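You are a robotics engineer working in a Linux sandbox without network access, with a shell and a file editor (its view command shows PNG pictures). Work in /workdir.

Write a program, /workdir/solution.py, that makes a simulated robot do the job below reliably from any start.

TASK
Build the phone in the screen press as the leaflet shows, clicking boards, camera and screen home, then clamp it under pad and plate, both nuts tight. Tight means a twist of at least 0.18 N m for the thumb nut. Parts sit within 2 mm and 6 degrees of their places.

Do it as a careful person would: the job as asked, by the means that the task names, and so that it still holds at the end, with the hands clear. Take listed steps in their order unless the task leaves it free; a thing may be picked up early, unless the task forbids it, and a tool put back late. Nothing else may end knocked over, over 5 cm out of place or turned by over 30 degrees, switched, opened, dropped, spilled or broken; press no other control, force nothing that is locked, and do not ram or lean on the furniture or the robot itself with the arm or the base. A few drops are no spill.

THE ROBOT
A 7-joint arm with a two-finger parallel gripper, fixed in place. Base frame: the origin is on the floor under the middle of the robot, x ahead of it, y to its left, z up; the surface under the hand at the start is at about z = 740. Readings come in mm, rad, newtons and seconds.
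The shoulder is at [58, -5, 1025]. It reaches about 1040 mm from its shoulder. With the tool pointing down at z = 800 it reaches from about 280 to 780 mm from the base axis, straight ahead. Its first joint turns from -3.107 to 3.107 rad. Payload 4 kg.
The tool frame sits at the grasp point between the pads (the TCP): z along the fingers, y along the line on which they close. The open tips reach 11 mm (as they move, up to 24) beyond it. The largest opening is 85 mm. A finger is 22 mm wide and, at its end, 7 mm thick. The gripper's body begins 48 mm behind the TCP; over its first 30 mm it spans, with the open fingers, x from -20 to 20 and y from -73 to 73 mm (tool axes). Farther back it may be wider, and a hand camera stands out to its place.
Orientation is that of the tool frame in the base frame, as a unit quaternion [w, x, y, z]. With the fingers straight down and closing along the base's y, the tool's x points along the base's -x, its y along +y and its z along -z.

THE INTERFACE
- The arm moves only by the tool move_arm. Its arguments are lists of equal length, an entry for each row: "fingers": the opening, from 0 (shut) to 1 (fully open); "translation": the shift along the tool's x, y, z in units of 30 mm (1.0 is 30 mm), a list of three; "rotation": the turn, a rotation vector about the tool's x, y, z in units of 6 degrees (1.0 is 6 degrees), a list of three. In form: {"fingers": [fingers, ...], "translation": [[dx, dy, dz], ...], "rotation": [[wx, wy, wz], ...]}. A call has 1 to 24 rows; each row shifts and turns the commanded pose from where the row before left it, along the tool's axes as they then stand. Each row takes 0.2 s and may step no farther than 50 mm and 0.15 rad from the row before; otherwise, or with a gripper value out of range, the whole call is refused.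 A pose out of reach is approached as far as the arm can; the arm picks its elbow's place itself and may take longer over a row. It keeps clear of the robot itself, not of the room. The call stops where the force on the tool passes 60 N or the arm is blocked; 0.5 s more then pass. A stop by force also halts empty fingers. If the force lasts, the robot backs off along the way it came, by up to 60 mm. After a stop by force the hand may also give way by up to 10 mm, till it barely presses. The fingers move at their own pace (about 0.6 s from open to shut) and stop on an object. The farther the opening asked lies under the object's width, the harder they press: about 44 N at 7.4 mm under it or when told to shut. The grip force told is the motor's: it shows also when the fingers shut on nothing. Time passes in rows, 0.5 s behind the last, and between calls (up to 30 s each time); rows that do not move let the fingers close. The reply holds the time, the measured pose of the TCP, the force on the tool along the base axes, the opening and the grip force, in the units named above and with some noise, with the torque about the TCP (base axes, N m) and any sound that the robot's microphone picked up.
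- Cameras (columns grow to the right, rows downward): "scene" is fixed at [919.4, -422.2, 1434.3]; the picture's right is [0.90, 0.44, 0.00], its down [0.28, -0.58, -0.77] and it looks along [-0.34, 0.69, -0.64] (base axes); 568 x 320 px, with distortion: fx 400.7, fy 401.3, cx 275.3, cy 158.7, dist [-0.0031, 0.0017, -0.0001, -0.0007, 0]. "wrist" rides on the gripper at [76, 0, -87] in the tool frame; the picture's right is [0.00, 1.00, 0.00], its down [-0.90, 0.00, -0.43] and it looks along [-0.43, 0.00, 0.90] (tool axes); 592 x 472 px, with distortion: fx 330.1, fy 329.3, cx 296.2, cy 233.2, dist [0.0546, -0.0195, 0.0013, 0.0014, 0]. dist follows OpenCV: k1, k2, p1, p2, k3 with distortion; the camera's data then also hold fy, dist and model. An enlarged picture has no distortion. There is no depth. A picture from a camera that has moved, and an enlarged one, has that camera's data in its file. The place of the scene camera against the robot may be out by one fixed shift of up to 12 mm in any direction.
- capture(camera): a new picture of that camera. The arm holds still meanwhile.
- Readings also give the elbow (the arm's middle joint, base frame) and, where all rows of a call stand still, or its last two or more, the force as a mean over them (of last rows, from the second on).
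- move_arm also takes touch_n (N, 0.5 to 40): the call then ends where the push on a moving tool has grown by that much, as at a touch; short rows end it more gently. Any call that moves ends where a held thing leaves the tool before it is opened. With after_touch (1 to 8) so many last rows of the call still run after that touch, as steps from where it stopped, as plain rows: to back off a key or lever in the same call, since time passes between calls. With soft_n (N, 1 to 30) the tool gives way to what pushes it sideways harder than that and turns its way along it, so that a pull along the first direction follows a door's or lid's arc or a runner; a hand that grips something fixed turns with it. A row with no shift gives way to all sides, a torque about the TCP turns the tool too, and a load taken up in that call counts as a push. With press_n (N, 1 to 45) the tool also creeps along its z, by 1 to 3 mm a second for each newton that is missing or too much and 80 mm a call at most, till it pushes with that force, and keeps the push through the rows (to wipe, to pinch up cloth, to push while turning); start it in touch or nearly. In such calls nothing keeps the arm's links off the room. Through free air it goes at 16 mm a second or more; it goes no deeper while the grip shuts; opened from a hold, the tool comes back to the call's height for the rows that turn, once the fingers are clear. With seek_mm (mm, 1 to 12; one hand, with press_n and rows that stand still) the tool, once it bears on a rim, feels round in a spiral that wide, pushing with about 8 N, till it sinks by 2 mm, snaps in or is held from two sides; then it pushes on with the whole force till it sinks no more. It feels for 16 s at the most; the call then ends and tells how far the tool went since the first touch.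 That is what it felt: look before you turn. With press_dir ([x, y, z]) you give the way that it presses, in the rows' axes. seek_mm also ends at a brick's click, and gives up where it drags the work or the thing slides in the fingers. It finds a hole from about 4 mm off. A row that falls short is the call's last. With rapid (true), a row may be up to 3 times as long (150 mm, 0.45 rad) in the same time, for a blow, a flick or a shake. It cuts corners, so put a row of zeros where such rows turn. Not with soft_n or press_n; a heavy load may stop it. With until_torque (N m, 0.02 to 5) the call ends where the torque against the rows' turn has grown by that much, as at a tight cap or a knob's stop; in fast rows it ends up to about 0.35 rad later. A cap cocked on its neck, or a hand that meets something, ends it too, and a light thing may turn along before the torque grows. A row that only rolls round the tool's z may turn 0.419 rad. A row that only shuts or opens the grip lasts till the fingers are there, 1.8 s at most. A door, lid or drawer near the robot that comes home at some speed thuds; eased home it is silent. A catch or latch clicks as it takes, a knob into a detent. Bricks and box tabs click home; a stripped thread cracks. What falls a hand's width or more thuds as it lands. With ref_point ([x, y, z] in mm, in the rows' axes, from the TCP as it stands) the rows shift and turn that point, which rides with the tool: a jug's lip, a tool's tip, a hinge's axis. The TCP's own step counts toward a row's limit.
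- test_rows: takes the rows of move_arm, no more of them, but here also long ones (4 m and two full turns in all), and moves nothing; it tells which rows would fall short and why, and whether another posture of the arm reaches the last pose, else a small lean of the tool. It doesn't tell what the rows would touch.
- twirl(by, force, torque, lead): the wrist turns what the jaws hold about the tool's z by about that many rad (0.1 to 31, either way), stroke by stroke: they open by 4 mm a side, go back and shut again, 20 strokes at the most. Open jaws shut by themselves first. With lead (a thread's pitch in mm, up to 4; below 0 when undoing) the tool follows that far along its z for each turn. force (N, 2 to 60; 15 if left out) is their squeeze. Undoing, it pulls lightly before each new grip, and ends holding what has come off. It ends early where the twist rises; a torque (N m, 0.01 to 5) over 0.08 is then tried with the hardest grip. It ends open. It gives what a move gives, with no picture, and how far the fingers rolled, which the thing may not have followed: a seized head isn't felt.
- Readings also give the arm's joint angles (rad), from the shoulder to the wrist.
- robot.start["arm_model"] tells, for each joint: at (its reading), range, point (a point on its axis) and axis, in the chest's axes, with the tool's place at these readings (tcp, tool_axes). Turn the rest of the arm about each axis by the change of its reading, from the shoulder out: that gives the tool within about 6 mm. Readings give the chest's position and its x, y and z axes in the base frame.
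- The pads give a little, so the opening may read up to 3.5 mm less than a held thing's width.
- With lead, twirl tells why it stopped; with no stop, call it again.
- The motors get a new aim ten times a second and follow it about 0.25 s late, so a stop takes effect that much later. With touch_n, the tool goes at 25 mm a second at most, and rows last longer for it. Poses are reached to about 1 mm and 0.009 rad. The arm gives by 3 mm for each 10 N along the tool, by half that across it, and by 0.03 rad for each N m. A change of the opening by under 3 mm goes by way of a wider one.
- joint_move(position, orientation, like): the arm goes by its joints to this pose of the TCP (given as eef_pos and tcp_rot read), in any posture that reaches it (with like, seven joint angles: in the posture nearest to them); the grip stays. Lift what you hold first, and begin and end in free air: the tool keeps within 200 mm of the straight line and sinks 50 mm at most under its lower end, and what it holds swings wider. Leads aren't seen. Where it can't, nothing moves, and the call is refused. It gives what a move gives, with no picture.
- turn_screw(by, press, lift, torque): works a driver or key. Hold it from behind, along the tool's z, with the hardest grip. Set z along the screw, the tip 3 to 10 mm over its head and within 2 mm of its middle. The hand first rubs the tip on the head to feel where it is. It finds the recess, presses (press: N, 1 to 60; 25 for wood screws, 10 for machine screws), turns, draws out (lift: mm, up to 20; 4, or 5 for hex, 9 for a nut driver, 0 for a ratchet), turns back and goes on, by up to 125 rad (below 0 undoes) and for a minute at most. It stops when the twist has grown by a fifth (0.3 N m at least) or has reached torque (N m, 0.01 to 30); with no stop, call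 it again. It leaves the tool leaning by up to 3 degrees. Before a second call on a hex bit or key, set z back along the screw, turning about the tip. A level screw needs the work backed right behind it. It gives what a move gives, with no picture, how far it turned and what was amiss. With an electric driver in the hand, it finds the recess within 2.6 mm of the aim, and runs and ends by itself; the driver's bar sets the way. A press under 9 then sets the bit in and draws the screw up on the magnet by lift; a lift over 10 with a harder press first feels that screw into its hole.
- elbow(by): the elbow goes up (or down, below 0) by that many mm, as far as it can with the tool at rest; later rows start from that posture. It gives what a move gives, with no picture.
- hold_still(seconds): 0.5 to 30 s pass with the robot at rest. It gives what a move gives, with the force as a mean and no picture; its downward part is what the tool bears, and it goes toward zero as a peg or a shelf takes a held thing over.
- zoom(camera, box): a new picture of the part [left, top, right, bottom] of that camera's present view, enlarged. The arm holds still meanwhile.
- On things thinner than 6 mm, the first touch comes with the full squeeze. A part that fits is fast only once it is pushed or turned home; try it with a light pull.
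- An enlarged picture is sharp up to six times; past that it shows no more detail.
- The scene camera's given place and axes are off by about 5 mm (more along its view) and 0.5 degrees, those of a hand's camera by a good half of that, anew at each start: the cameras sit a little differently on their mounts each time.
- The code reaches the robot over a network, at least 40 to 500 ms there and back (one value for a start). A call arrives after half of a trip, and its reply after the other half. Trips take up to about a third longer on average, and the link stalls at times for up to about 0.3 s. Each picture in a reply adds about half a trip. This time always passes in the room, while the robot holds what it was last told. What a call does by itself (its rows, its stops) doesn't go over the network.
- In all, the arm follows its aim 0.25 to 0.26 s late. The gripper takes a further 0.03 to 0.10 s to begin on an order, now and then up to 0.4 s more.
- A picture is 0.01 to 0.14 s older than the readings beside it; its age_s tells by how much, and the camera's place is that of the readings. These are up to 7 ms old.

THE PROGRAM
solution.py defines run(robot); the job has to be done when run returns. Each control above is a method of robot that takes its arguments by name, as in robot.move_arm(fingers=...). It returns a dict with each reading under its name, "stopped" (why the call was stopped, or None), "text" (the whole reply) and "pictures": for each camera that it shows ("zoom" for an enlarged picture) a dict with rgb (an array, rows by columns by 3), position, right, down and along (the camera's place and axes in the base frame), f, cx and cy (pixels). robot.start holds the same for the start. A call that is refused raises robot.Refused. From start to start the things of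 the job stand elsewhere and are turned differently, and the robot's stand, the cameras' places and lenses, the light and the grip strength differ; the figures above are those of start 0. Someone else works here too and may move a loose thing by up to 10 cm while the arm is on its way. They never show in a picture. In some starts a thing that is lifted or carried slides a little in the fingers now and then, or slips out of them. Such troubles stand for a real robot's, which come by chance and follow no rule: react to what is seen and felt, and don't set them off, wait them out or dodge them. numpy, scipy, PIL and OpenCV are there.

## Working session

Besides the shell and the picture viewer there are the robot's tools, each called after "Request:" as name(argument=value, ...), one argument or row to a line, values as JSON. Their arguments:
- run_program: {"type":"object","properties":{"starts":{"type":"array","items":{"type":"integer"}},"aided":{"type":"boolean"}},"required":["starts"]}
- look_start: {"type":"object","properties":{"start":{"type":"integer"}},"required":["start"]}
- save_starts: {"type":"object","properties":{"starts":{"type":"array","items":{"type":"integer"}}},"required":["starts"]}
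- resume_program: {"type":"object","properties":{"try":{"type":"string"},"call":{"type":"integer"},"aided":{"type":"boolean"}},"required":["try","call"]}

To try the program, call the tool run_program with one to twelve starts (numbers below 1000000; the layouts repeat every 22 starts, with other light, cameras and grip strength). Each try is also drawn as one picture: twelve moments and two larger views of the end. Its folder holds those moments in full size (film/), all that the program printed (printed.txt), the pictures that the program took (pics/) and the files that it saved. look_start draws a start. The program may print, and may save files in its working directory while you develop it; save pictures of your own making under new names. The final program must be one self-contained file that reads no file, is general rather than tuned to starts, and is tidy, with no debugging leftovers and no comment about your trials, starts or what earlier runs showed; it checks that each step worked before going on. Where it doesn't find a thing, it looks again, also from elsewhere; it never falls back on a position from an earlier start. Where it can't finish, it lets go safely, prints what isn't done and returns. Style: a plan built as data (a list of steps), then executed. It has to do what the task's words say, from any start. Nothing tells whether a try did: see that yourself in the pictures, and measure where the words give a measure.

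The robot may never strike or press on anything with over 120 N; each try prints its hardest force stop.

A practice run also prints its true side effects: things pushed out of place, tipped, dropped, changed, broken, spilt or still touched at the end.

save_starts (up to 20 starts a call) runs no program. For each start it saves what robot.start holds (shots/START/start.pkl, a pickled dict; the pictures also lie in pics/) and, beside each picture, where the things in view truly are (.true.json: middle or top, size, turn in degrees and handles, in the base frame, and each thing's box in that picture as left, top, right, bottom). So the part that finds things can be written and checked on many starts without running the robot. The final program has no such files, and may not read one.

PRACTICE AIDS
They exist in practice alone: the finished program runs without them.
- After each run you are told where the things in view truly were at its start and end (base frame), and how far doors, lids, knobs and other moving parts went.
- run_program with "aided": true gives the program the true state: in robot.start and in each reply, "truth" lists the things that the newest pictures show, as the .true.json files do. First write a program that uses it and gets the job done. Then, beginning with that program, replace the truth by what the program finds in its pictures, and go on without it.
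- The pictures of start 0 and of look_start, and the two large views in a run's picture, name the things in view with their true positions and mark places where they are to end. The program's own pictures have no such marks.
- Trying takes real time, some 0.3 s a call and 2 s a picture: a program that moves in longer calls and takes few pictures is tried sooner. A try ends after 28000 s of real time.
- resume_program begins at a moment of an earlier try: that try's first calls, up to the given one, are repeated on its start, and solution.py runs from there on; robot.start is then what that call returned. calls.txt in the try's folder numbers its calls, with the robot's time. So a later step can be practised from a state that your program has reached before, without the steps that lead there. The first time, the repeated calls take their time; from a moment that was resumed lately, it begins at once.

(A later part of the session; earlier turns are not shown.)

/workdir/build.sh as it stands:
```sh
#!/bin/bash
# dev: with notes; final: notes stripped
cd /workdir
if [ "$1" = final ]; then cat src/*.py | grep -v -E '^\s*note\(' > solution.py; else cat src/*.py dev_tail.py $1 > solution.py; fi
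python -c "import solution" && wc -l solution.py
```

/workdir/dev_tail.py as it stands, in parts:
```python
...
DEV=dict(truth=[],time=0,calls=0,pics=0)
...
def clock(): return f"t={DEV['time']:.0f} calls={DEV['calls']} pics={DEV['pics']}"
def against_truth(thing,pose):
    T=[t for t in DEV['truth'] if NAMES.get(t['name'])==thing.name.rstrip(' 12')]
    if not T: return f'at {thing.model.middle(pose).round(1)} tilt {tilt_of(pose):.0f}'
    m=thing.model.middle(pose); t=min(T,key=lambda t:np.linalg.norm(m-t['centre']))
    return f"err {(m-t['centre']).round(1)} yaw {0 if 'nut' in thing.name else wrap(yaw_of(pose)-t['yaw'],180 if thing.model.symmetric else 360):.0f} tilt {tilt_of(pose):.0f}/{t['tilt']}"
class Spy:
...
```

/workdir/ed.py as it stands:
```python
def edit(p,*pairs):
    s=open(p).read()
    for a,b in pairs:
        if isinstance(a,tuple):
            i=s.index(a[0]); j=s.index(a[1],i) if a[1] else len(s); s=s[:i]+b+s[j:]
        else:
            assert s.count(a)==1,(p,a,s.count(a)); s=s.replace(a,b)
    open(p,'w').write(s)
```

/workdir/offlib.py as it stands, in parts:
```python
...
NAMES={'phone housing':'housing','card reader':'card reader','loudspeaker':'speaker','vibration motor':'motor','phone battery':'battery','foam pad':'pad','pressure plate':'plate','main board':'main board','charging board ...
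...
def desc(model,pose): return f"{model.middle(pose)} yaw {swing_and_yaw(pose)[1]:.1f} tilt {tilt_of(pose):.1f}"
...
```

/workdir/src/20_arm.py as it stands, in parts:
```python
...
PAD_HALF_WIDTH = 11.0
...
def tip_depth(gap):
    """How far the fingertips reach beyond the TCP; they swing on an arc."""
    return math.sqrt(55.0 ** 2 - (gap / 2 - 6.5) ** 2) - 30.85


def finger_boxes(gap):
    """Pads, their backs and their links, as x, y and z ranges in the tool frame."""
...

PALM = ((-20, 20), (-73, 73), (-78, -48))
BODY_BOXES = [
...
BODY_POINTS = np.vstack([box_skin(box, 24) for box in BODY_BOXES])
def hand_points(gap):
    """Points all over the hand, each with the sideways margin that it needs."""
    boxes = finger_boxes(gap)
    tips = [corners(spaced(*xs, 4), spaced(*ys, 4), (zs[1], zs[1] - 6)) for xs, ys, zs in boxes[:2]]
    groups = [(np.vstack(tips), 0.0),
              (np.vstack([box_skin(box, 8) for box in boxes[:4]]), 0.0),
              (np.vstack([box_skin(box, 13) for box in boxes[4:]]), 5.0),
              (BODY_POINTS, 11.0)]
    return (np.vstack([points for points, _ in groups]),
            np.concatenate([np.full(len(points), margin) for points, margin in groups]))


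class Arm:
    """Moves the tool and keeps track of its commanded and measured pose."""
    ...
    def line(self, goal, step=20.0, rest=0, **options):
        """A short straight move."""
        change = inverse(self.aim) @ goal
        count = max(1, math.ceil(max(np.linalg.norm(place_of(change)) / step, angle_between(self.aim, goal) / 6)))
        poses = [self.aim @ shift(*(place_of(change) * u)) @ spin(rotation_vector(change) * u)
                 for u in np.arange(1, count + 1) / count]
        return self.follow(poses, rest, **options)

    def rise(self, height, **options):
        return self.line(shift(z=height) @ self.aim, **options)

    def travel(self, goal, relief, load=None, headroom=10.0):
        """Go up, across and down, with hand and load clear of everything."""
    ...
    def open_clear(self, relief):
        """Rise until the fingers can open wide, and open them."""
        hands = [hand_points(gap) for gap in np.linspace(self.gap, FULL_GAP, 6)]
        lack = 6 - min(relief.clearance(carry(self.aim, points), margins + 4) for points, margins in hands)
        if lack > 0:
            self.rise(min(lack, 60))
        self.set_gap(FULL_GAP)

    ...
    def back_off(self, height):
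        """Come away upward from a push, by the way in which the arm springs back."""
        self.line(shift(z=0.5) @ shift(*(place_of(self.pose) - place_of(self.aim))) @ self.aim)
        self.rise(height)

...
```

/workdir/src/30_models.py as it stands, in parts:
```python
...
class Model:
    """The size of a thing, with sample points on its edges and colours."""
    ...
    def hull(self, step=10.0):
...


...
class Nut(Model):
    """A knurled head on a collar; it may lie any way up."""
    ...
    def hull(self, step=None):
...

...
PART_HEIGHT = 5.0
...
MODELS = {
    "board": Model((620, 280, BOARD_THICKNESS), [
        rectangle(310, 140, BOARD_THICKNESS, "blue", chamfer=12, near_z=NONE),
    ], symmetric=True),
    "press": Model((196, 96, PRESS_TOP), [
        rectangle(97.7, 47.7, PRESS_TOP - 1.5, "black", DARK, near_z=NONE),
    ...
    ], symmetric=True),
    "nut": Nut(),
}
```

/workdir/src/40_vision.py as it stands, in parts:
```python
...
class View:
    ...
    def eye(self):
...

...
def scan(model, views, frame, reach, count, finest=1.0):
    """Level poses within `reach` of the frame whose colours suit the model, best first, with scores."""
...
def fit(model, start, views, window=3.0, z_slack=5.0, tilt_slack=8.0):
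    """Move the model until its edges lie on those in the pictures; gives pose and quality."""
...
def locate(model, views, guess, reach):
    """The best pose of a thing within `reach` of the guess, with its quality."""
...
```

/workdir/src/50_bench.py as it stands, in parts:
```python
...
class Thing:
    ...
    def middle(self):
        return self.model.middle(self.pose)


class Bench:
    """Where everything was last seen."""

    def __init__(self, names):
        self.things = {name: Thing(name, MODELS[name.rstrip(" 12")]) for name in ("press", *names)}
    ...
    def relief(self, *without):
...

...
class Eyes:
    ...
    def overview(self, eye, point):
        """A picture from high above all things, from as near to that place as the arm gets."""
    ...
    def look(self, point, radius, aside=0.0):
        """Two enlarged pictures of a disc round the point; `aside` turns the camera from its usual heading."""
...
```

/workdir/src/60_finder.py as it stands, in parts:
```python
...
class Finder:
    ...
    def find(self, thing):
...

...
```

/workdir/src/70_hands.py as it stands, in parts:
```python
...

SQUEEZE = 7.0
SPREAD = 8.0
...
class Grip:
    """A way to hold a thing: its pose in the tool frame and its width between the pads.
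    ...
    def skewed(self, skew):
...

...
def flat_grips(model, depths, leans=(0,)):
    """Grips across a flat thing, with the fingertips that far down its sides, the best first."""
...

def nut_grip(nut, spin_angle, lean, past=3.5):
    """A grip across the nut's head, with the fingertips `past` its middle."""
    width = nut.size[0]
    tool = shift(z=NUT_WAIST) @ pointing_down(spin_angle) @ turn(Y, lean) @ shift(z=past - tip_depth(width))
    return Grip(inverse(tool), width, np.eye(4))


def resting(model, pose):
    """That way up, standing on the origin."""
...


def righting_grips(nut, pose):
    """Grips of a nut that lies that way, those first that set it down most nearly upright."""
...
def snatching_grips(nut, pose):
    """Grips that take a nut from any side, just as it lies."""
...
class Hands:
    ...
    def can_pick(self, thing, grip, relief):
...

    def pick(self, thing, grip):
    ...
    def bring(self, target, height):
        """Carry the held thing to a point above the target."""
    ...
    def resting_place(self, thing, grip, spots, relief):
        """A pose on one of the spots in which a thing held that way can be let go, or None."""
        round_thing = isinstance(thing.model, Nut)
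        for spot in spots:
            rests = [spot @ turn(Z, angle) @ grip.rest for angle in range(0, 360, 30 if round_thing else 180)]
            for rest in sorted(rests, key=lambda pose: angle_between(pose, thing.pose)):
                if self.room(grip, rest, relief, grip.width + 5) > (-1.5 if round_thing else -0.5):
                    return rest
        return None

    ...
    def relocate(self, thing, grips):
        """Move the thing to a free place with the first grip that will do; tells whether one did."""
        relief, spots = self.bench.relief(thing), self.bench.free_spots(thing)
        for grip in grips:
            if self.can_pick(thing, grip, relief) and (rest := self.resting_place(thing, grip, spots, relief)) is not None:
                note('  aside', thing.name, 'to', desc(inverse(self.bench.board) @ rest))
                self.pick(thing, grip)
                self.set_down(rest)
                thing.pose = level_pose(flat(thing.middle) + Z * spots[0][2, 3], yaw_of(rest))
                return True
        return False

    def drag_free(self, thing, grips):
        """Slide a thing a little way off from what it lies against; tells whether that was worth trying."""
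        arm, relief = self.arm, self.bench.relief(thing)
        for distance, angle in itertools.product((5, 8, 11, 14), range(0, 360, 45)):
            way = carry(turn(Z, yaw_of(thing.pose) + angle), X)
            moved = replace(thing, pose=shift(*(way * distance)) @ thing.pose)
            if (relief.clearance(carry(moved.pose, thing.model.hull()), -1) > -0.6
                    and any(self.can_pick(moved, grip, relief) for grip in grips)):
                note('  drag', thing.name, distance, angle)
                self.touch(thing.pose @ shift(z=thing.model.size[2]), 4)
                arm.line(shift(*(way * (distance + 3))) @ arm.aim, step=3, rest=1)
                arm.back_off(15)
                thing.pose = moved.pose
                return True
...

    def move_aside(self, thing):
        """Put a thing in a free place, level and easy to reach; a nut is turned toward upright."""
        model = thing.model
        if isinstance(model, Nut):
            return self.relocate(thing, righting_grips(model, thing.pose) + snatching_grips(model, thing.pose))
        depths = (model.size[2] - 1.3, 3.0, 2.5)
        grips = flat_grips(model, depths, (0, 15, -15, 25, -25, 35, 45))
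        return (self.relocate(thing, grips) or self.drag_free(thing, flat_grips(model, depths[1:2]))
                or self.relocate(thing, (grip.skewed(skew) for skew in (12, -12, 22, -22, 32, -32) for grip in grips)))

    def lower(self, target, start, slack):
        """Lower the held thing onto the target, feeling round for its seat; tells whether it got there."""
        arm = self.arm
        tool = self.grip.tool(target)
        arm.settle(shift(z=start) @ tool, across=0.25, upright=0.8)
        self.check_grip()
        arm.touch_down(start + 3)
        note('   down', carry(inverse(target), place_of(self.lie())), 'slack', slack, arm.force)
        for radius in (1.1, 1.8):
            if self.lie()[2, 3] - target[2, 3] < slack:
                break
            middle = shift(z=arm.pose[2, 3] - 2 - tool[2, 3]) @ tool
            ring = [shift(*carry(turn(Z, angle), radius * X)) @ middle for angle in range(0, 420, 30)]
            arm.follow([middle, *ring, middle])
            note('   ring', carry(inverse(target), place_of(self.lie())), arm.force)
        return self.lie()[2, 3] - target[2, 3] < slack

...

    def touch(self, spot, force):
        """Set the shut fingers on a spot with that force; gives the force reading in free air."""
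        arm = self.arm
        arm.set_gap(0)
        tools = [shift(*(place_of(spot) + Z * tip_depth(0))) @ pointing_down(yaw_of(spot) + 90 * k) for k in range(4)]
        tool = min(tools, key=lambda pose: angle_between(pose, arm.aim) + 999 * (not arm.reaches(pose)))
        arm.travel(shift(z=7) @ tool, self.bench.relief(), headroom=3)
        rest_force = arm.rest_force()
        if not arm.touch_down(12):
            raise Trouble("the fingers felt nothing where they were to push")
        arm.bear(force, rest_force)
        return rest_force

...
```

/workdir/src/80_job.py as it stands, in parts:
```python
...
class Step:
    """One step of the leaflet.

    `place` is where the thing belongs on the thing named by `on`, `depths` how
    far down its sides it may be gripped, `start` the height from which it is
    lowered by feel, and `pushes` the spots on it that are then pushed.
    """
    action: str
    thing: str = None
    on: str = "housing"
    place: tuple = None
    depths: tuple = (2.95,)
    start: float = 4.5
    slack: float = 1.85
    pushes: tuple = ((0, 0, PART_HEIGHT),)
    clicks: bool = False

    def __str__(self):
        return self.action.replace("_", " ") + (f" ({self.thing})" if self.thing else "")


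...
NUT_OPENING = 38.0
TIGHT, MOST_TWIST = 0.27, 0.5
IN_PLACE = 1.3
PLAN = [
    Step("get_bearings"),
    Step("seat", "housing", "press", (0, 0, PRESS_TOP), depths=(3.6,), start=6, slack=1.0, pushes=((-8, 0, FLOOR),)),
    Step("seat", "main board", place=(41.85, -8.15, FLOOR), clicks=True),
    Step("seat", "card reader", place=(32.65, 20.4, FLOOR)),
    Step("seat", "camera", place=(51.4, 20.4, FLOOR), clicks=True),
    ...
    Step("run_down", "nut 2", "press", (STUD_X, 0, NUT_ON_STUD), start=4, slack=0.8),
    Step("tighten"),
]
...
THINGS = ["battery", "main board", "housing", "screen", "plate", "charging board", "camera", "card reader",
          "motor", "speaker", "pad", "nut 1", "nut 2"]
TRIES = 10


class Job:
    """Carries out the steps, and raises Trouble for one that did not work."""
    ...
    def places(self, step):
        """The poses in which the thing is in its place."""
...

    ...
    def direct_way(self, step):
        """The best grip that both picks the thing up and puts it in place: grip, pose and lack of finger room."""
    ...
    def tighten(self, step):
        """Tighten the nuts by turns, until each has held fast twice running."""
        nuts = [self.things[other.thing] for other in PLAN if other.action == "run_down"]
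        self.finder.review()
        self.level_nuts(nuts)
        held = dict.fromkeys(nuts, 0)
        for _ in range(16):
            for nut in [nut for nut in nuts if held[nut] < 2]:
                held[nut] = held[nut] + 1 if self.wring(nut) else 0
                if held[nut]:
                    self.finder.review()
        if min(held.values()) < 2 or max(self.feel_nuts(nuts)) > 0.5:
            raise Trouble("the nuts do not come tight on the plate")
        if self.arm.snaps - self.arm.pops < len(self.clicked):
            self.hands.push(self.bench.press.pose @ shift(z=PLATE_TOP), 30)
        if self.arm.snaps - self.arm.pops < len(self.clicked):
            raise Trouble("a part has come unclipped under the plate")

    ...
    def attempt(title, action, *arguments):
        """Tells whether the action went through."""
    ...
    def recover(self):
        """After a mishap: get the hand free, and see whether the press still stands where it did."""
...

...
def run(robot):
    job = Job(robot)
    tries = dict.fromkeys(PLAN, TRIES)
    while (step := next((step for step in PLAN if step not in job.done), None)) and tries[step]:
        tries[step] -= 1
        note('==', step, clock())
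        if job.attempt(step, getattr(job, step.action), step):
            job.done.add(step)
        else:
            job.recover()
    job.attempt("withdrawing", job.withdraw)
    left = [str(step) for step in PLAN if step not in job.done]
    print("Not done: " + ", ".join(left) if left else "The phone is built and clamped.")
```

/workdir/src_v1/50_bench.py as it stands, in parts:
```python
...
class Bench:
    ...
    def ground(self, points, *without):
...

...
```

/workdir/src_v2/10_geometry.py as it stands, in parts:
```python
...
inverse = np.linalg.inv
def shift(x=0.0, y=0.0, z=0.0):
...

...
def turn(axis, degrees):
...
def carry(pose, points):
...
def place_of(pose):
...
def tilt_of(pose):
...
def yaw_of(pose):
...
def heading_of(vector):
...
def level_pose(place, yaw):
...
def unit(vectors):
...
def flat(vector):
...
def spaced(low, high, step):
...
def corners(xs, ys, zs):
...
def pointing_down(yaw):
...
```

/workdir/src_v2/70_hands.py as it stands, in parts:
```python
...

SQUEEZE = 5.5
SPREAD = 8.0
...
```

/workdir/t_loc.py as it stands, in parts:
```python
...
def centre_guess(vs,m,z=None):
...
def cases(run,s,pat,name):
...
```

View /workdir/v/m1.png

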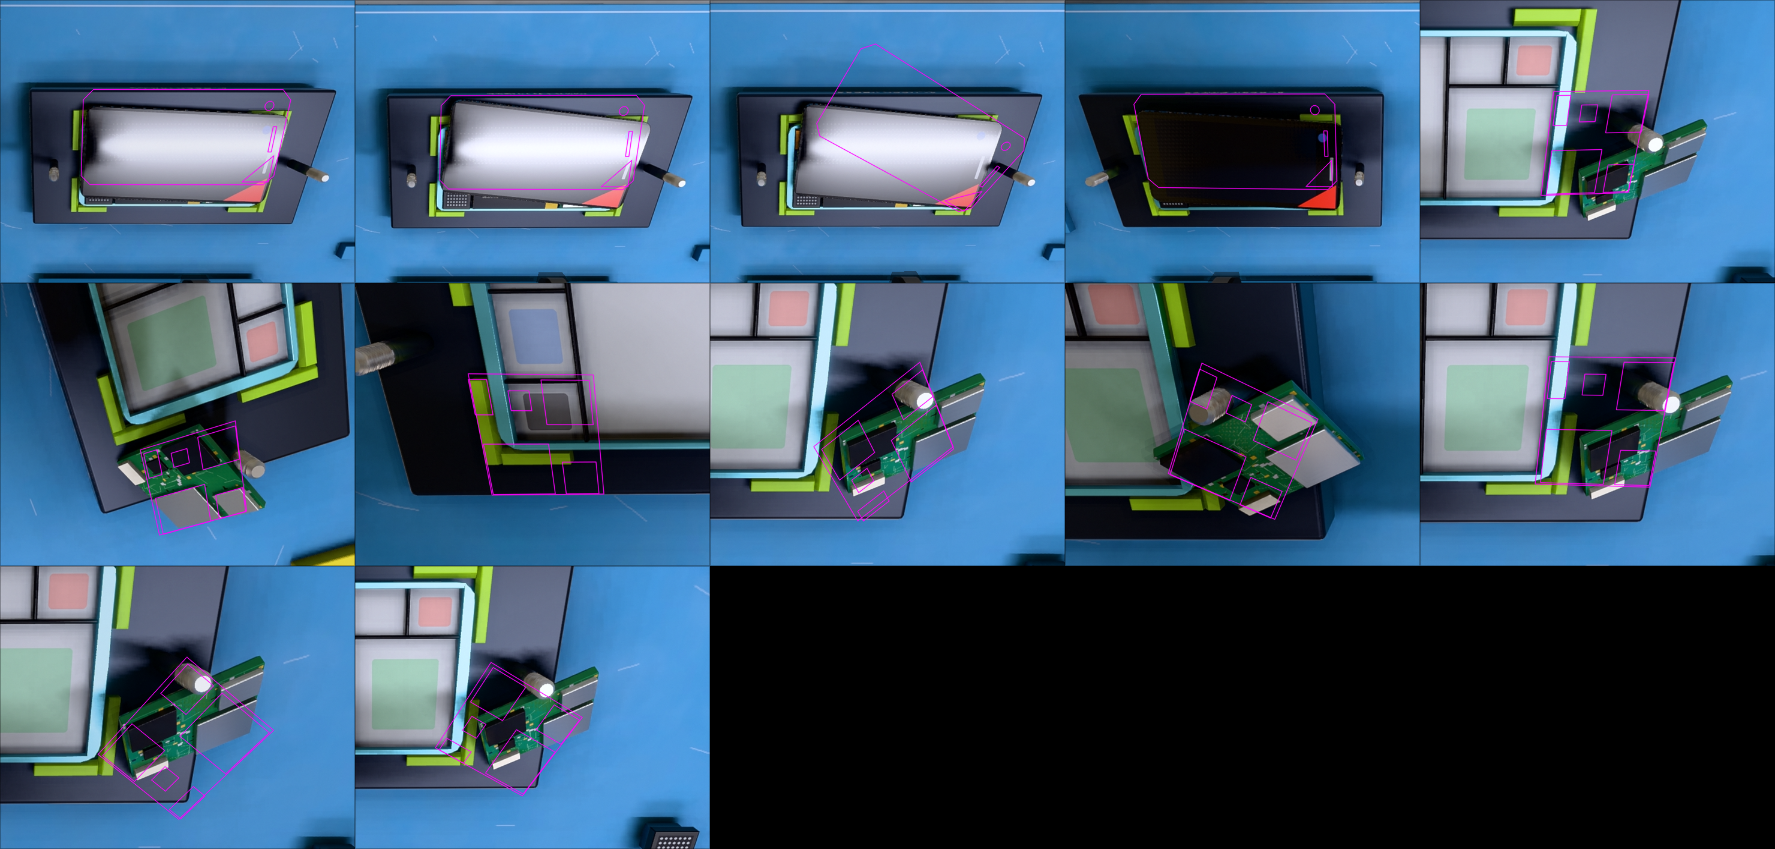

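```bash
cd /workdir && cat > t_dbg.py <<'EOF'
from t_loc import *
m=MODELS['screen']
for l,vs in list(cases('022',9,r'seat \(screen\)\|look','screen'))[1:5]:
    c=centre_guess(vs,m); guess=level_pose(c-Z*2.5,-45); print(l,c)
    for v in vs:
        for sc,p in scan(m,[v],guess,25,3):
            pf,q=fit(m,p,vs,5,20,20)
            print('   ',round(sc,2),desc(m,p),'->',desc(m,pf),round(q,2))
print([(n,w,len(p)) for n,w,p in m.colours])
EOF
python t_dbg.py
```

```text
look screen q 0.47 err [-2.1 -1.6  0.6] yaw 2 tilt 2/2 [622.23 248.18 770.02]
    0.59 [638.89 239.85 769.92] yaw -70.0 tilt 0.0 -> [638.39 239.36 768.4 ] yaw -69.0 tilt 3.7 0.09
    0.46 [622.23 285.66 769.92] yaw 140.0 tilt 0.0 -> [623.48 283.22 768.77] yaw 138.6 tilt 8.0 0.01
    0.41 [601.41 260.67 769.92] yaw 80.0 tilt 0.0 -> [601.17 260.16 765.4 ] yaw 79.3 tilt 6.6 0.05
    0.7 [653.47 241.93 769.92] yaw -85.0 tilt 0.0 -> [654.3  241.92 773.23] yaw -85.0 tilt 0.4 0.09
    0.59 [609.74 235.68 769.92] yaw -40.0 tilt 0.0 -> [614.89 239.37 775.5 ] yaw -45.4 tilt 1.8 0.47
    0.51 [607.65 246.09 769.92] yaw -115.0 tilt 0.0 -> [608.9  246.04 766.6 ] yaw -114.8 tilt 6.7 0.03
look screen q 0.38 err [-4.8 -3.2  1.9] yaw 6 tilt 3/3 [623.17 251.12 767.69]
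    0.57 [641.91 236.54 767.59] yaw -70.0 tilt 0.0 -> [641.78 236.66 762.26] yaw -71.9 tilt 1.6 0.07
    0.45 [621.08 286.52 767.59] yaw 140.0 tilt 0.0 -> [620.6  287.48 769.91] yaw 138.6 tilt 4.8 0.03
    0.42 [606.51 271.94 767.59] yaw -165.0 tilt 0.0 -> [606.72 272.56 766.68] yaw -164.8 tilt 3.4 0.07
    0.74 [650.24 240.7  767.59] yaw -85.0 tilt 0.0 -> [650.46 240.11 764.82] yaw -84.2 tilt 7.6 0.09
    0.52 [610.67 230.29 767.59] yaw -40.0 tilt 0.0 -> [612.49 233.78 769.45] yaw -42.4 tilt 11.8 0.28
    0.52 [598.18 251.12 767.59] yaw -115.0 tilt 0.0 -> [597.88 250.64 770.46] yaw -112.8 tilt 3.0 0.06
look screen q 0.41 err [-3.3 -3.5  1.3] yaw 4 tilt 4/3 [625.52 248.55 768.19]
    0.59 [642.18 236.05 768.09] yaw -70.0 tilt 0.0 -> [641.41 236.54 765.6 ] yaw -71.8 tilt 1.6 0.09
    0.46 [617.19 277.7  768.09] yaw 135.0 tilt 0.0 -> [618.65 276.41 774.65] yaw 133.7 tilt 2.8 0.01
    0.42 [625.52 252.71 768.09] yaw -165.0 tilt 0.0 -> [626.27 252.45 768.72] yaw -167.2 tilt 6.1 0.05
    0.74 [650.51 236.05 768.09] yaw -85.0 tilt 0.0 -> [650.63 237.97 767.44] yaw -85.1 tilt 4.0 0.08
    0.51 [608.86 244.38 768.09] yaw -115.0 tilt 0.0 -> [609.12 244.83 763.63] yaw -116.5 tilt 6.7 0.02
    0.5 [642.18 227.72 768.09] yaw -145.0 tilt 0.0 -> [642.53 227.29 771.81] yaw -145.1 tilt 6.4 0.03
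look screen q 0.49 err [-1.2 -0.6  0.1] yaw 0 tilt 3/3 [626.94 246.82 767.85]
    0.76 [651.93 234.33 767.75] yaw -85.0 tilt 0.0 -> [650.88 236.13 767.96] yaw -83.2 tilt 2.9 0.08
    0.52 [610.28 242.66 767.75] yaw -115.0 tilt 0.0 -> [611.96 244.83 764.16] yaw -116.7 tilt 8.5 0.05
    0.5 [643.6  226.   767.75] yaw -145.0 tilt 0.0 -> [643.08 225.09 768.11] yaw -145.7 tilt 3.6 0.04
    0.59 [643.6  234.33 767.75] yaw -70.0 tilt 0.0 -> [641.3  236.45 764.48] yaw -71.5 tilt 4.3 0.09
    0.45 [618.61 275.98 767.75] yaw 135.0 tilt 0.0 -> [620.14 276.45 768.56] yaw 135.1 tilt 2.9 0.05
    0.41 [649.85 257.24 767.75] yaw 110.0 tilt 0.0 -> [650.07 259.41 771.4 ] yaw 109.2 tilt 6.3 0.05
[('black', True, 24), ('navy', True, 6), ('red', True, 24), ('black', False, 22)]
```

```bash
cd /workdir && cp -r src src_v3 && cat src/10_geometry.py | sed -n 1,147p
```

```text
"""Build a phone in the screen press and clamp it under pad and plate.

Lengths are in mm and poses are 4x4 matrices in the base frame. The press, the
job board and every part have their x along the phone, toward its camera end,
their y away from the robot and their origin in the middle of their underside.
"""
import copy
import itertools
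import math
import re
from dataclasses import dataclass, replace

import cv2
import numpy as np
from scipy.optimize import least_squares
from scipy.spatial.transform import Rotation


class Trouble(Exception):
    """A step did not work out."""


# ------------------------------------------------------------------ geometry

X, Y, Z = np.eye(3)
inverse = np.linalg.inv


def shift(x=0.0, y=0.0, z=0.0):
    pose = np.eye(4)
    pose[:3, 3] = x, y, z
    return pose


def spin(vector):
    pose = np.eye(4)
    pose[:3, :3] = cv2.Rodrigues(np.array(vector, float))[0]
    return pose


def turn(axis, degrees):
    return spin(np.asarray(axis, float) * math.radians(degrees))


def carry(pose, points):
    return np.asarray(points, float) @ pose[:3, :3].T + pose[:3, 3]


def place_of(pose):
    return pose[:3, 3].copy()


def rotation_vector(pose):
    return Rotation.from_matrix(pose[:3, :3]).as_rotvec()


def difference(start, end):
    """The shift and the turn, along the base's axes, that lead from one pose to the other."""
    return np.r_[place_of(end) - place_of(start), rotation_vector(end @ inverse(start))]


def nudged(pose, step):
    return shift(*(place_of(pose) + step[:3])) @ spin(step[3:]) @ shift(*-place_of(pose)) @ pose


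def angle_between(first, second):
    return math.degrees(np.linalg.norm(rotation_vector(inverse(first) @ second)))


def tilt_of(pose):
    return math.degrees(math.acos(np.clip(pose[2, 2], -1, 1)))


def swing_and_yaw(pose):
    """Split an orientation into a turn about the vertical and a later swing."""
    axis = np.cross(Z, pose[:3, 2])
    size = np.linalg.norm(axis)
    swing = axis / size * math.atan2(size, pose[2, 2]) if size > 1e-9 else np.zeros(3)
    return swing, heading_of((spin(-swing) @ pose)[:, 0])


def yaw_of(pose):
    return swing_and_yaw(pose)[1]


def heading_of(vector):
    return math.degrees(math.atan2(vector[1], vector[0]))


def level_pose(place, yaw):
    return shift(*place) @ turn(Z, yaw)


def wrap(degrees, period=360):
    return (degrees + period / 2) % period - period / 2


def unit(vectors):
    return vectors / np.maximum(np.linalg.norm(vectors, axis=-1, keepdims=True), 1e-9)


def flat(vector):
    return vector * np.array([1.0, 1.0, 0.0])


def spaced(low, high, step):
    return np.linspace(low, high, max(2, math.ceil((high - low) / step) + 1))


def corners(xs, ys, zs):
    return np.array(list(itertools.product(xs, ys, zs)), float)


FLIP = turn(Y, 180)


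def pointing_down(yaw):
    return turn(Z, yaw) @ FLIP


class Relief:
    """The heights of everything on the bench, as the top faces of boxes."""

    def __init__(self, floor, boxes):
        """Each box is the pose of its top face's middle with half its length and width."""
        self.floor = floor
        self.poses = np.array([pose for pose, _ in boxes]).reshape(-1, 4, 4)
        self.halves = np.array([half for _, half in boxes], float).reshape(-1, 2)

    def heights(self, points, margin=0.0):
        if not len(self.poses):
            return np.full(len(points), self.floor)
        origin, axes = self.poses[:, :3, 3], self.poses[:, :3, :3]
        dx = points[:, 0, None] - origin[:, 0]
        dy = points[:, 1, None] - origin[:, 1]
        dz = -(dx * axes[:, 0, 2] + dy * axes[:, 1, 2]) / axes[:, 2, 2]
        inside, margin = True, np.reshape(margin, (-1, 1))
        for k in range(2):
            along = dx * axes[:, 0, k] + dy * axes[:, 1, k] + dz * axes[:, 2, k]
            inside = inside & (abs(along) < self.halves[:, k] + margin / axes[:, 2, 2] ** k)
        slope = np.hypot(axes[:, 0, 2], axes[:, 1, 2]) / axes[:, 2, 2]
        return np.where(inside, origin[:, 2] + dz + margin * slope, self.floor).max(axis=1, initial=self.floor)

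    def clearance(self, points, margin=0.0):
        return float((points[:, 2] - self.heights(points, margin)).min())
```

```bash
cd /workdir && cat > /tmp/e1.py <<'EOF'
from ed import edit
edit('src/70_hands.py',
 ("SQUEEZE = 7.0","SQUEEZE = 5.5"),
 ('''def nut_grip(nut, spin_angle''','''def rolling_grips(model):
    """Steeply leaning grips near one end of a flat thing, which set it down on its other end, just past upright."""
    grips = []
    for quarter, (first, last) in itertools.product(range(4), ((50, -43), (-43, 50))):
        length, width = model.size[quarter % 2], model.size[(quarter + 1) % 2]
        corner = np.sign(first) * np.array([5 - length / 2, 0, 0])
        tool = (shift(z=1.4) @ pointing_down(90 * quarter) @ shift(*corner) @ turn(Y, first)
                @ shift(np.sign(first) * PAD_HALF_WIDTH, 0, -tip_depth(width)))
        rest = resting(model, pointing_down(0) @ turn(Y, last) @ inverse(tool))
        hover = max(-carry(rest @ tool, finger_tips(width))[:, 2].min(), 0)
        grips.append(Grip(inverse(tool), width, shift(z=hover) @ rest, hover))
    return sorted(grips, key=lambda grip: grip.cost)


def nut_grip(nut, spin_angle'''),
 ('''        round_thing = isinstance(thing.model, Nut)
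''','''        round_thing = isinstance(thing.model, Nut) or tilt_of(grip.rest) > 45
'''),
 ('''                thing.pose = level_pose(flat(thing.middle) + Z * spots[0][2, 3], yaw_of(rest))
                return True
        return False
''','''                thing.pose = level_pose(flat(thing.middle) + Z * spots[0][2, 3], yaw_of(rest))
                return rest
        return None

    def roll_over(self, thing):
        """Stand a flat thing on its end and tip it onto its face; tells whether it could be gripped for that."""
        rest = self.relocate(thing, rolling_grips(thing.model))
        if rest is None:
            return False
        way = unit(flat(rest[:3, 2]))
        height = np.ptp(carry(rest, thing.model.hull())[:, 2])
        self.hover(level_pose(place_of(thing.pose) - 20 * way + Z * max(0.6 * height, 8), heading_of(way)), 0)
        self.arm.line(shift(*(19 * way)) @ self.arm.aim, touch_n=5)
        self.arm.back_off(15)
        thing.pose = shift(*(way * (height / 2 + 2))) @ thing.pose
        return True
'''),
 ('''        """Move the thing to a free place with the first grip that will do; tells whether one did."""''',
  '''        """Move the thing to a free place with the first grip that will do; gives how it was set down, or None."""'''),
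 (("    def move_aside(self, thing):","    def lower(self"),'''    def move_aside(self, thing):
        """Put a thing in a free place, level and easy to reach, turning it toward upright if need be."""
        model = thing.model
        if isinstance(model, Nut):
            return bool(self.relocate(thing, righting_grips(model, thing.pose) + snatching_grips(model, thing.pose)) is not None)
        depths = (model.size[2] - 1.3, 3.0, 2.5)
        grips = flat_grips(model, depths, (0, 15, -15, 25, -25, 35, 45))
        return ((thing.face_down and self.roll_over(thing)) or self.relocate(thing, grips) is not None
                or self.drag_free(thing, flat_grips(model, depths[1:2]))
                or self.relocate(thing, (grip.skewed(skew) for skew in (12, -12, 22, -22, 32, -32) for grip in grips)) is not None)

'''),
 ('''    def touch(self, spot, force):
        """Set the shut fingers on a spot with that force; gives the force reading in free air."""
        arm = self.arm
''','''    def hover(self, spot, height):
        """Bring the tips of the shut fingers that high above a spot."""
        arm = self.arm
'''),
 ('''        arm.travel(shift(z=7) @ tool, self.bench.relief(), headroom=3)
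''','''        arm.travel(shift(z=height) @ tool, self.bench.relief(), headroom=3)

    def touch(self, spot, force):
        """Set the shut fingers on a spot with that force; gives the force reading in free air."""
        arm = self.arm
        self.hover(spot, 7)
'''))
edit('src/20_arm.py',
 ('''PALM = (''','''def finger_tips(gap):
    return np.vstack([corners(spaced(*xs, 4), spaced(*ys, 4), (zs[1], zs[1] - 6)) for xs, ys, zs in finger_boxes(gap)[:2]])


PALM = ('''),
 ('''    tips = [corners(spaced(*xs, 4), spaced(*ys, 4), (zs[1], zs[1] - 6)) for xs, ys, zs in boxes[:2]]
    groups = [(np.vstack(tips), 0.0),''','''    groups = [(finger_tips(gap), 0.0),'''))
edit('src/30_models.py',
 ('''    "nut": Nut(),
}
''','''    "nut": Nut(),
}

# Parts that are small enough to tumble onto their faces show a plain back then.
BACKS = {name: Model(MODELS[name].size, [replace(MODELS[name].faces[0], z=PART_HEIGHT)], symmetric=True)
         for name in ("main board", "card reader", "camera", "charging board", "motor", "speaker", "battery")}
'''))
edit('src/50_bench.py',
 ('''        return self.model.middle(self.pose)

''','''        return self.model.middle(self.pose)

    @property
    def face_down(self):
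        return self.model is BACKS.get(self.name)

'''))
edit('src/80_job.py',
 ("TIGHT, MOST_TWIST = 0.27, 0.5","TIGHT, MOST_TWIST = 0.23, 0.5"),
 ('''    clicks: bool = False
''','''    clicks: bool = False
    tries: int = 10
'''),
 ('Step("tighten"),','Step("tighten", tries=3),'),
 ('''"motor", "speaker", "pad", "nut 1", "nut 2"]
TRIES = 10
''','''"motor", "speaker", "pad", "nut 1", "nut 2"]
'''),
 ("tries = dict.fromkeys(PLAN, TRIES)","tries = {step: step.tries for step in PLAN}"),
 ("until each has held fast twice running","until each has held fast three times running"),
 ("for _ in range(16):","for _ in range(18):"),
 ("if held[nut] < 2]:","if held[nut] < 3]:"),
 ("if min(held.values()) < 2 or","if min(held.values()) < 3 or"))
EOF
PYTHONPATH=. python /tmp/e1.py && cat > x_drop.py <<'EOF'

# ---- experiment: roll parts over, let go of them on the way, record how they look
import pickle
_follow=Arm.follow
def follow(self,poses,rest=0,**o):
    if DEV.get('drop') is not None and len(poses)>5:
        u=DEV.pop('drop'); k=max(int(u*len(poses)),2); first=max(k-4,0)
        if first: _follow(self,poses[:first])
        DEV['drop_row']=(k-first-1)
        r=_follow(self,poses[first:k+2],rest=1)
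        self.opening=min(self.opening+16,85); print('    ! let go in row',k,'of',len(poses),'z',round(poses[k][2,3]-746))
        return dict(r,stopped='dropped on purpose')
    return _follow(self,poses,rest,**o)
Arm.follow=follow
class Dropper:
    def __init__(s,r): s.r=r; s.start=r.start; s.Refused=r.Refused
    def __getattr__(s,n):
        def call(**k):
            if n=='move_arm' and DEV.get('drop_row') is not None:
                j=DEV.pop('drop_row'); k['fingers']=[f if i<j else min(f+16/85,1) for i,f in enumerate(k['fingers'])]
            return getattr(s.r,n)(**k)
        return call
def pack(v):
    return dict(png=cv2.imencode('.png',v.raw)[1],f=v.focal,c=v.centre,told=v.told,open=cv2.imencode('.png',v.open.astype(np.uint8))[1])
def run(robot):
    robot=Dropper(Spy(robot)); job=Job(robot); arm,hands,eyes,bench=job.arm,job.hands,job.eyes,job.bench
    dice=np.random.default_rng(int(robot.start['pictures']['wrist']['rgb'].sum())); log=[]
    def truth(thing):
        for k in range(2):
            if k: arm.open_clear(bench.relief()); eyes.overview(thing.middle+(-60,0,420),thing.middle)
            else: robot.capture(camera='scene')
            T=[t for t in DEV['truth'] if NAMES.get(t['name'])==thing.name]
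            if T: return T[0]
    def record(thing,tag):
        t=truth(thing); print('  truth',tag,thing.name,t and (carry(inverse(bench.press.pose),t['centre']).round(),t['yaw'],t['tilt']))
        if not t: return
        thing.pose=level_pose(np.array(t['centre'])-Z*2.5,t['yaw'])
        for aside in (0,70):
            c=np.array(t['centre'])+dice.normal(0,(6,6,3))
            try: views=eyes.look(c,thing.model.radius+27,aside)
            except Trouble as e: print(e); continue
            log.append(dict(name=thing.name,tag=tag,truth=t,all=DEV['truth'],guess=c,views=[pack(v) for v in views],mount=eyes.mount,gains=eyes.gains,
                 poses={n:x.pose for n,x in bench.things.items()},board=bench.board))
        pickle.dump(log,open('drops.pkl','wb'))
        return t
    for step in PLAN[:2]:
        for _ in range(3):
            if job.attempt(step,getattr(job,step.action),step): job.done.add(step); break
            job.recover()
    def one(step):
        thing=job.things[step.thing]; job.finder.find(thing)
        if thing.name in BACKS and thing.name!='battery' and dice.random()<0.5:
            print('  rolled',hands.roll_over(thing),clock())
            guess=thing.pose; t=record(thing,'rolled')
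            if t and t['tilt']>170:
                thing.model=BACKS[thing.name]; views=eyes.look(thing.middle,thing.model.radius+12)
                pose,q=locate(thing.model,views,thing.pose,10); print('  back q',round(q,2),against_truth(thing,pose),'guess',(guess-pose)[:2,3])
                thing.pose=pose; job.finder.ground(thing,views,q)
            elif t and t['tilt']>10: return
            else: job.finder.find(thing)
        grip,place,lack=job.direct_way(step) or (next(g for g in flat_grips(thing.model,(3.4,)) if hands.can_pick(thing,g,bench.relief(thing))),job.places(step)[0],0)
        hands.pick(thing,grip)
        DEV['drop']=dice.uniform(0.45,0.9)
        try: hands.bring(place,9)
        except Trouble as e: print('  ',e)
        DEV['drop']=None; hands.held=hands.grip=None; arm.aim=arm.pose; arm.rise(20)
        record(thing,'dropped')
    steps=[PLAN[2]]+[PLAN[k] for k in dice.permutation([3,4,5,6,7])]+[PLAN[dice.choice([8,9])]]
    for step in steps:
        print('==',step,clock())
        if not job.attempt(step,one,step): job.recover()
    print(clock())
EOF
./build.sh x_drop.py && python - <<'EOF'
from offlib import *
for n in BACKS:
    print(n,[(round(g.width,1),round(g.cost,1),round(tilt_of(g.rest))) for g in rolling_grips(MODELS[n])])
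m=MODELS['motor']
for g in rolling_grips(m)[:4]:
    tool=g.tool(np.eye(4)); tips=carry(tool,finger_tips(g.width)); low=tips[tips[:,2].argmin()]
    P,M=hand_points(g.opening)
    print(low, 'pick clear',carry(tool,P)[:,2].min(), np.sort(carry(tool,BODY_POINTS)[:,2])[0],'rest',np.sort(carry(g.tool(g.rest),BODY_POINTS)[:,2])[0],g.rest[:3,2])
EOF
```

```text
2269 solution.py
main board [(np.float64(39.0), 0, 93), (np.float64(39.0), 0, 93), (np.float64(35.0), 0, 93), (np.float64(35.0), 0, 93), (np.float64(39.0), 0, 93), (np.float64(39.0), 0, 93), (np.float64(35.0), 0, 93), (np.float64(35.0), 0, 93)]
card reader [(np.float64(13.8), np.float64(3.0), 93), (np.float64(13.8), np.float64(3.0), 93), (np.float64(13.8), np.float64(4.9), 93), (np.float64(13.8), np.float64(4.9), 93), (np.float64(16.8), np.float64(6.0), 93), (np.float64(16.8), np.float64(6.0), 93), (np.float64(16.8), np.float64(7.9), 93), (np.float64(16.8), np.float64(7.9), 93)]
camera [(np.float64(13.8), np.float64(3.6), 93), (np.float64(13.8), np.float64(3.6), 93), (np.float64(13.8), np.float64(5.5), 93), (np.float64(13.8), np.float64(5.5), 93), (np.float64(16.2), np.float64(6.0), 93), (np.float64(16.2), np.float64(6.0), 93), (np.float64(16.2), np.float64(7.9), 93), (np.float64(16.2), np.float64(7.9), 93)]
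charging board [(np.float64(19.3), 0, 93), (np.float64(19.3), 0, 93), (np.float64(19.3), 0, 93), (np.float64(19.3), 0, 93), (np.float64(22.0), np.float64(0.5), 93), (np.float64(22.0), np.float64(0.5), 93), (np.float64(22.0), np.float64(2.4), 93), (np.float64(22.0), np.float64(2.4), 93)]
motor [(np.float64(12.3), np.float64(0.5), 93), (np.float64(12.3), np.float64(0.5), 93), (np.float64(12.3), np.float64(2.4), 93), (np.float64(12.3), np.float64(2.4), 93), (np.float64(19.3), np.float64(7.5), 93), (np.float64(19.3), np.float64(7.5), 93), (np.float64(19.3), np.float64(9.4), 93), (np.float64(19.3), np.float64(9.4), 93)]
speaker [(np.float64(16.2), np.float64(0.5), 93), (np.float64(16.2), np.float64(0.5), 93), (np.float64(16.2), np.float64(2.4), 93), (np.float64(16.2), np.float64(2.4), 93), (np.float64(19.3), np.float64(3.6), 93), (np.float64(19.3), np.float64(3.6), 93), (np.float64(19.3), np.float64(5.5), 93), (np.float64(19.3), np.float64(5.5), 93)]
battery [(np.float64(55.0), 0, 93), (np.float64(55.0), 0, 93), (np.float64(60.0), 0, 93), (np.float64(60.0), 0, 93), (np.float64(55.0), 0, 93), (np.float64(55.0), 0, 93), (np.float64(60.0), 0, 93), (np.float64(60.0), 0, 93)]
[4.65 6.15 1.4 ] pick clear 1.4772204109914178 14.739745754956237 rest 12.546404701274989 [-1.    0.   -0.05]
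[-4.65 -6.15  1.4 ] pick clear 1.4772204109914178 14.739745754956237 rest 12.546404701274989 [-1.    0.   -0.05]
[-4.65  6.15  1.4 ] pick clear 1.4878601774023927 13.94640470127497 rest 13.339745754956226 [ 1.    0.   -0.05]
[ 4.65 -6.15  1.4 ] pick clear 1.4878601774023927 13.94640470127497 rest 13.339745754956226 [ 1.    0.   -0.05]
```

```bash
cd /workdir && cat > /tmp/e2.py <<'EOF'
from ed import edit
edit('src/70_hands.py',
 (("        way = unit(flat(rest[:3, 2]))","        return True\n\n    def drag_free"),'''        foot, way = place_of(thing.pose), unit(flat(rest[:3, 2]))
        height = np.ptp(carry(rest, thing.model.hull())[:, 2])
        thing.pose = rest
        self.arm.rise(height)
        self.hover(level_pose(foot - 24 * way + Z * max(0.6 * height, 8), heading_of(way)), 0)
        self.arm.line(shift(*(24 * way)) @ self.arm.aim, touch_n=5)
        self.arm.back_off(15)
        thing.pose = level_pose(foot + way * (height / 2 + 2), heading_of(way))
'''))
EOF
PYTHONPATH=. python /tmp/e2.py && ./build.sh x_drop.py && grep -n -A16 "def roll_over" src/70_hands.py; cat ed.py
```

```text
2271 solution.py
228:    def roll_over(self, thing):
229-        """Stand a flat thing on its end and tip it onto its face; tells whether it could be gripped for that."""
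230-        rest = self.relocate(thing, rolling_grips(thing.model))
231-        if rest is None:
232-            return False
233-        foot, way = place_of(thing.pose), unit(flat(rest[:3, 2]))
234-        height = np.ptp(carry(rest, thing.model.hull())[:, 2])
235-        thing.pose = rest
236-        self.arm.rise(height)
237-        self.hover(level_pose(foot - 24 * way + Z * max(0.6 * height, 8), heading_of(way)), 0)
238-        self.arm.line(shift(*(24 * way)) @ self.arm.aim, touch_n=5)
239-        self.arm.back_off(15)
240-        thing.pose = level_pose(foot + way * (height / 2 + 2), heading_of(way))
241-        return True
242-
243-    def drag_free(self, thing, grips):
244-        """Slide a thing a little way off from what it lies against; tells whether that was worth trying."""
def edit(p,*pairs):
    s=open(p).read()
    for a,b in pairs:
        if isinstance(a,tuple):
            i=s.index(a[0]); j=s.index(a[1],i) if a[1] else len(s); s=s[:i]+b+s[j:]
        else:
            assert s.count(a)==1,(p,a,s.count(a)); s=s.replace(a,b)
    open(p,'w').write(s)
```

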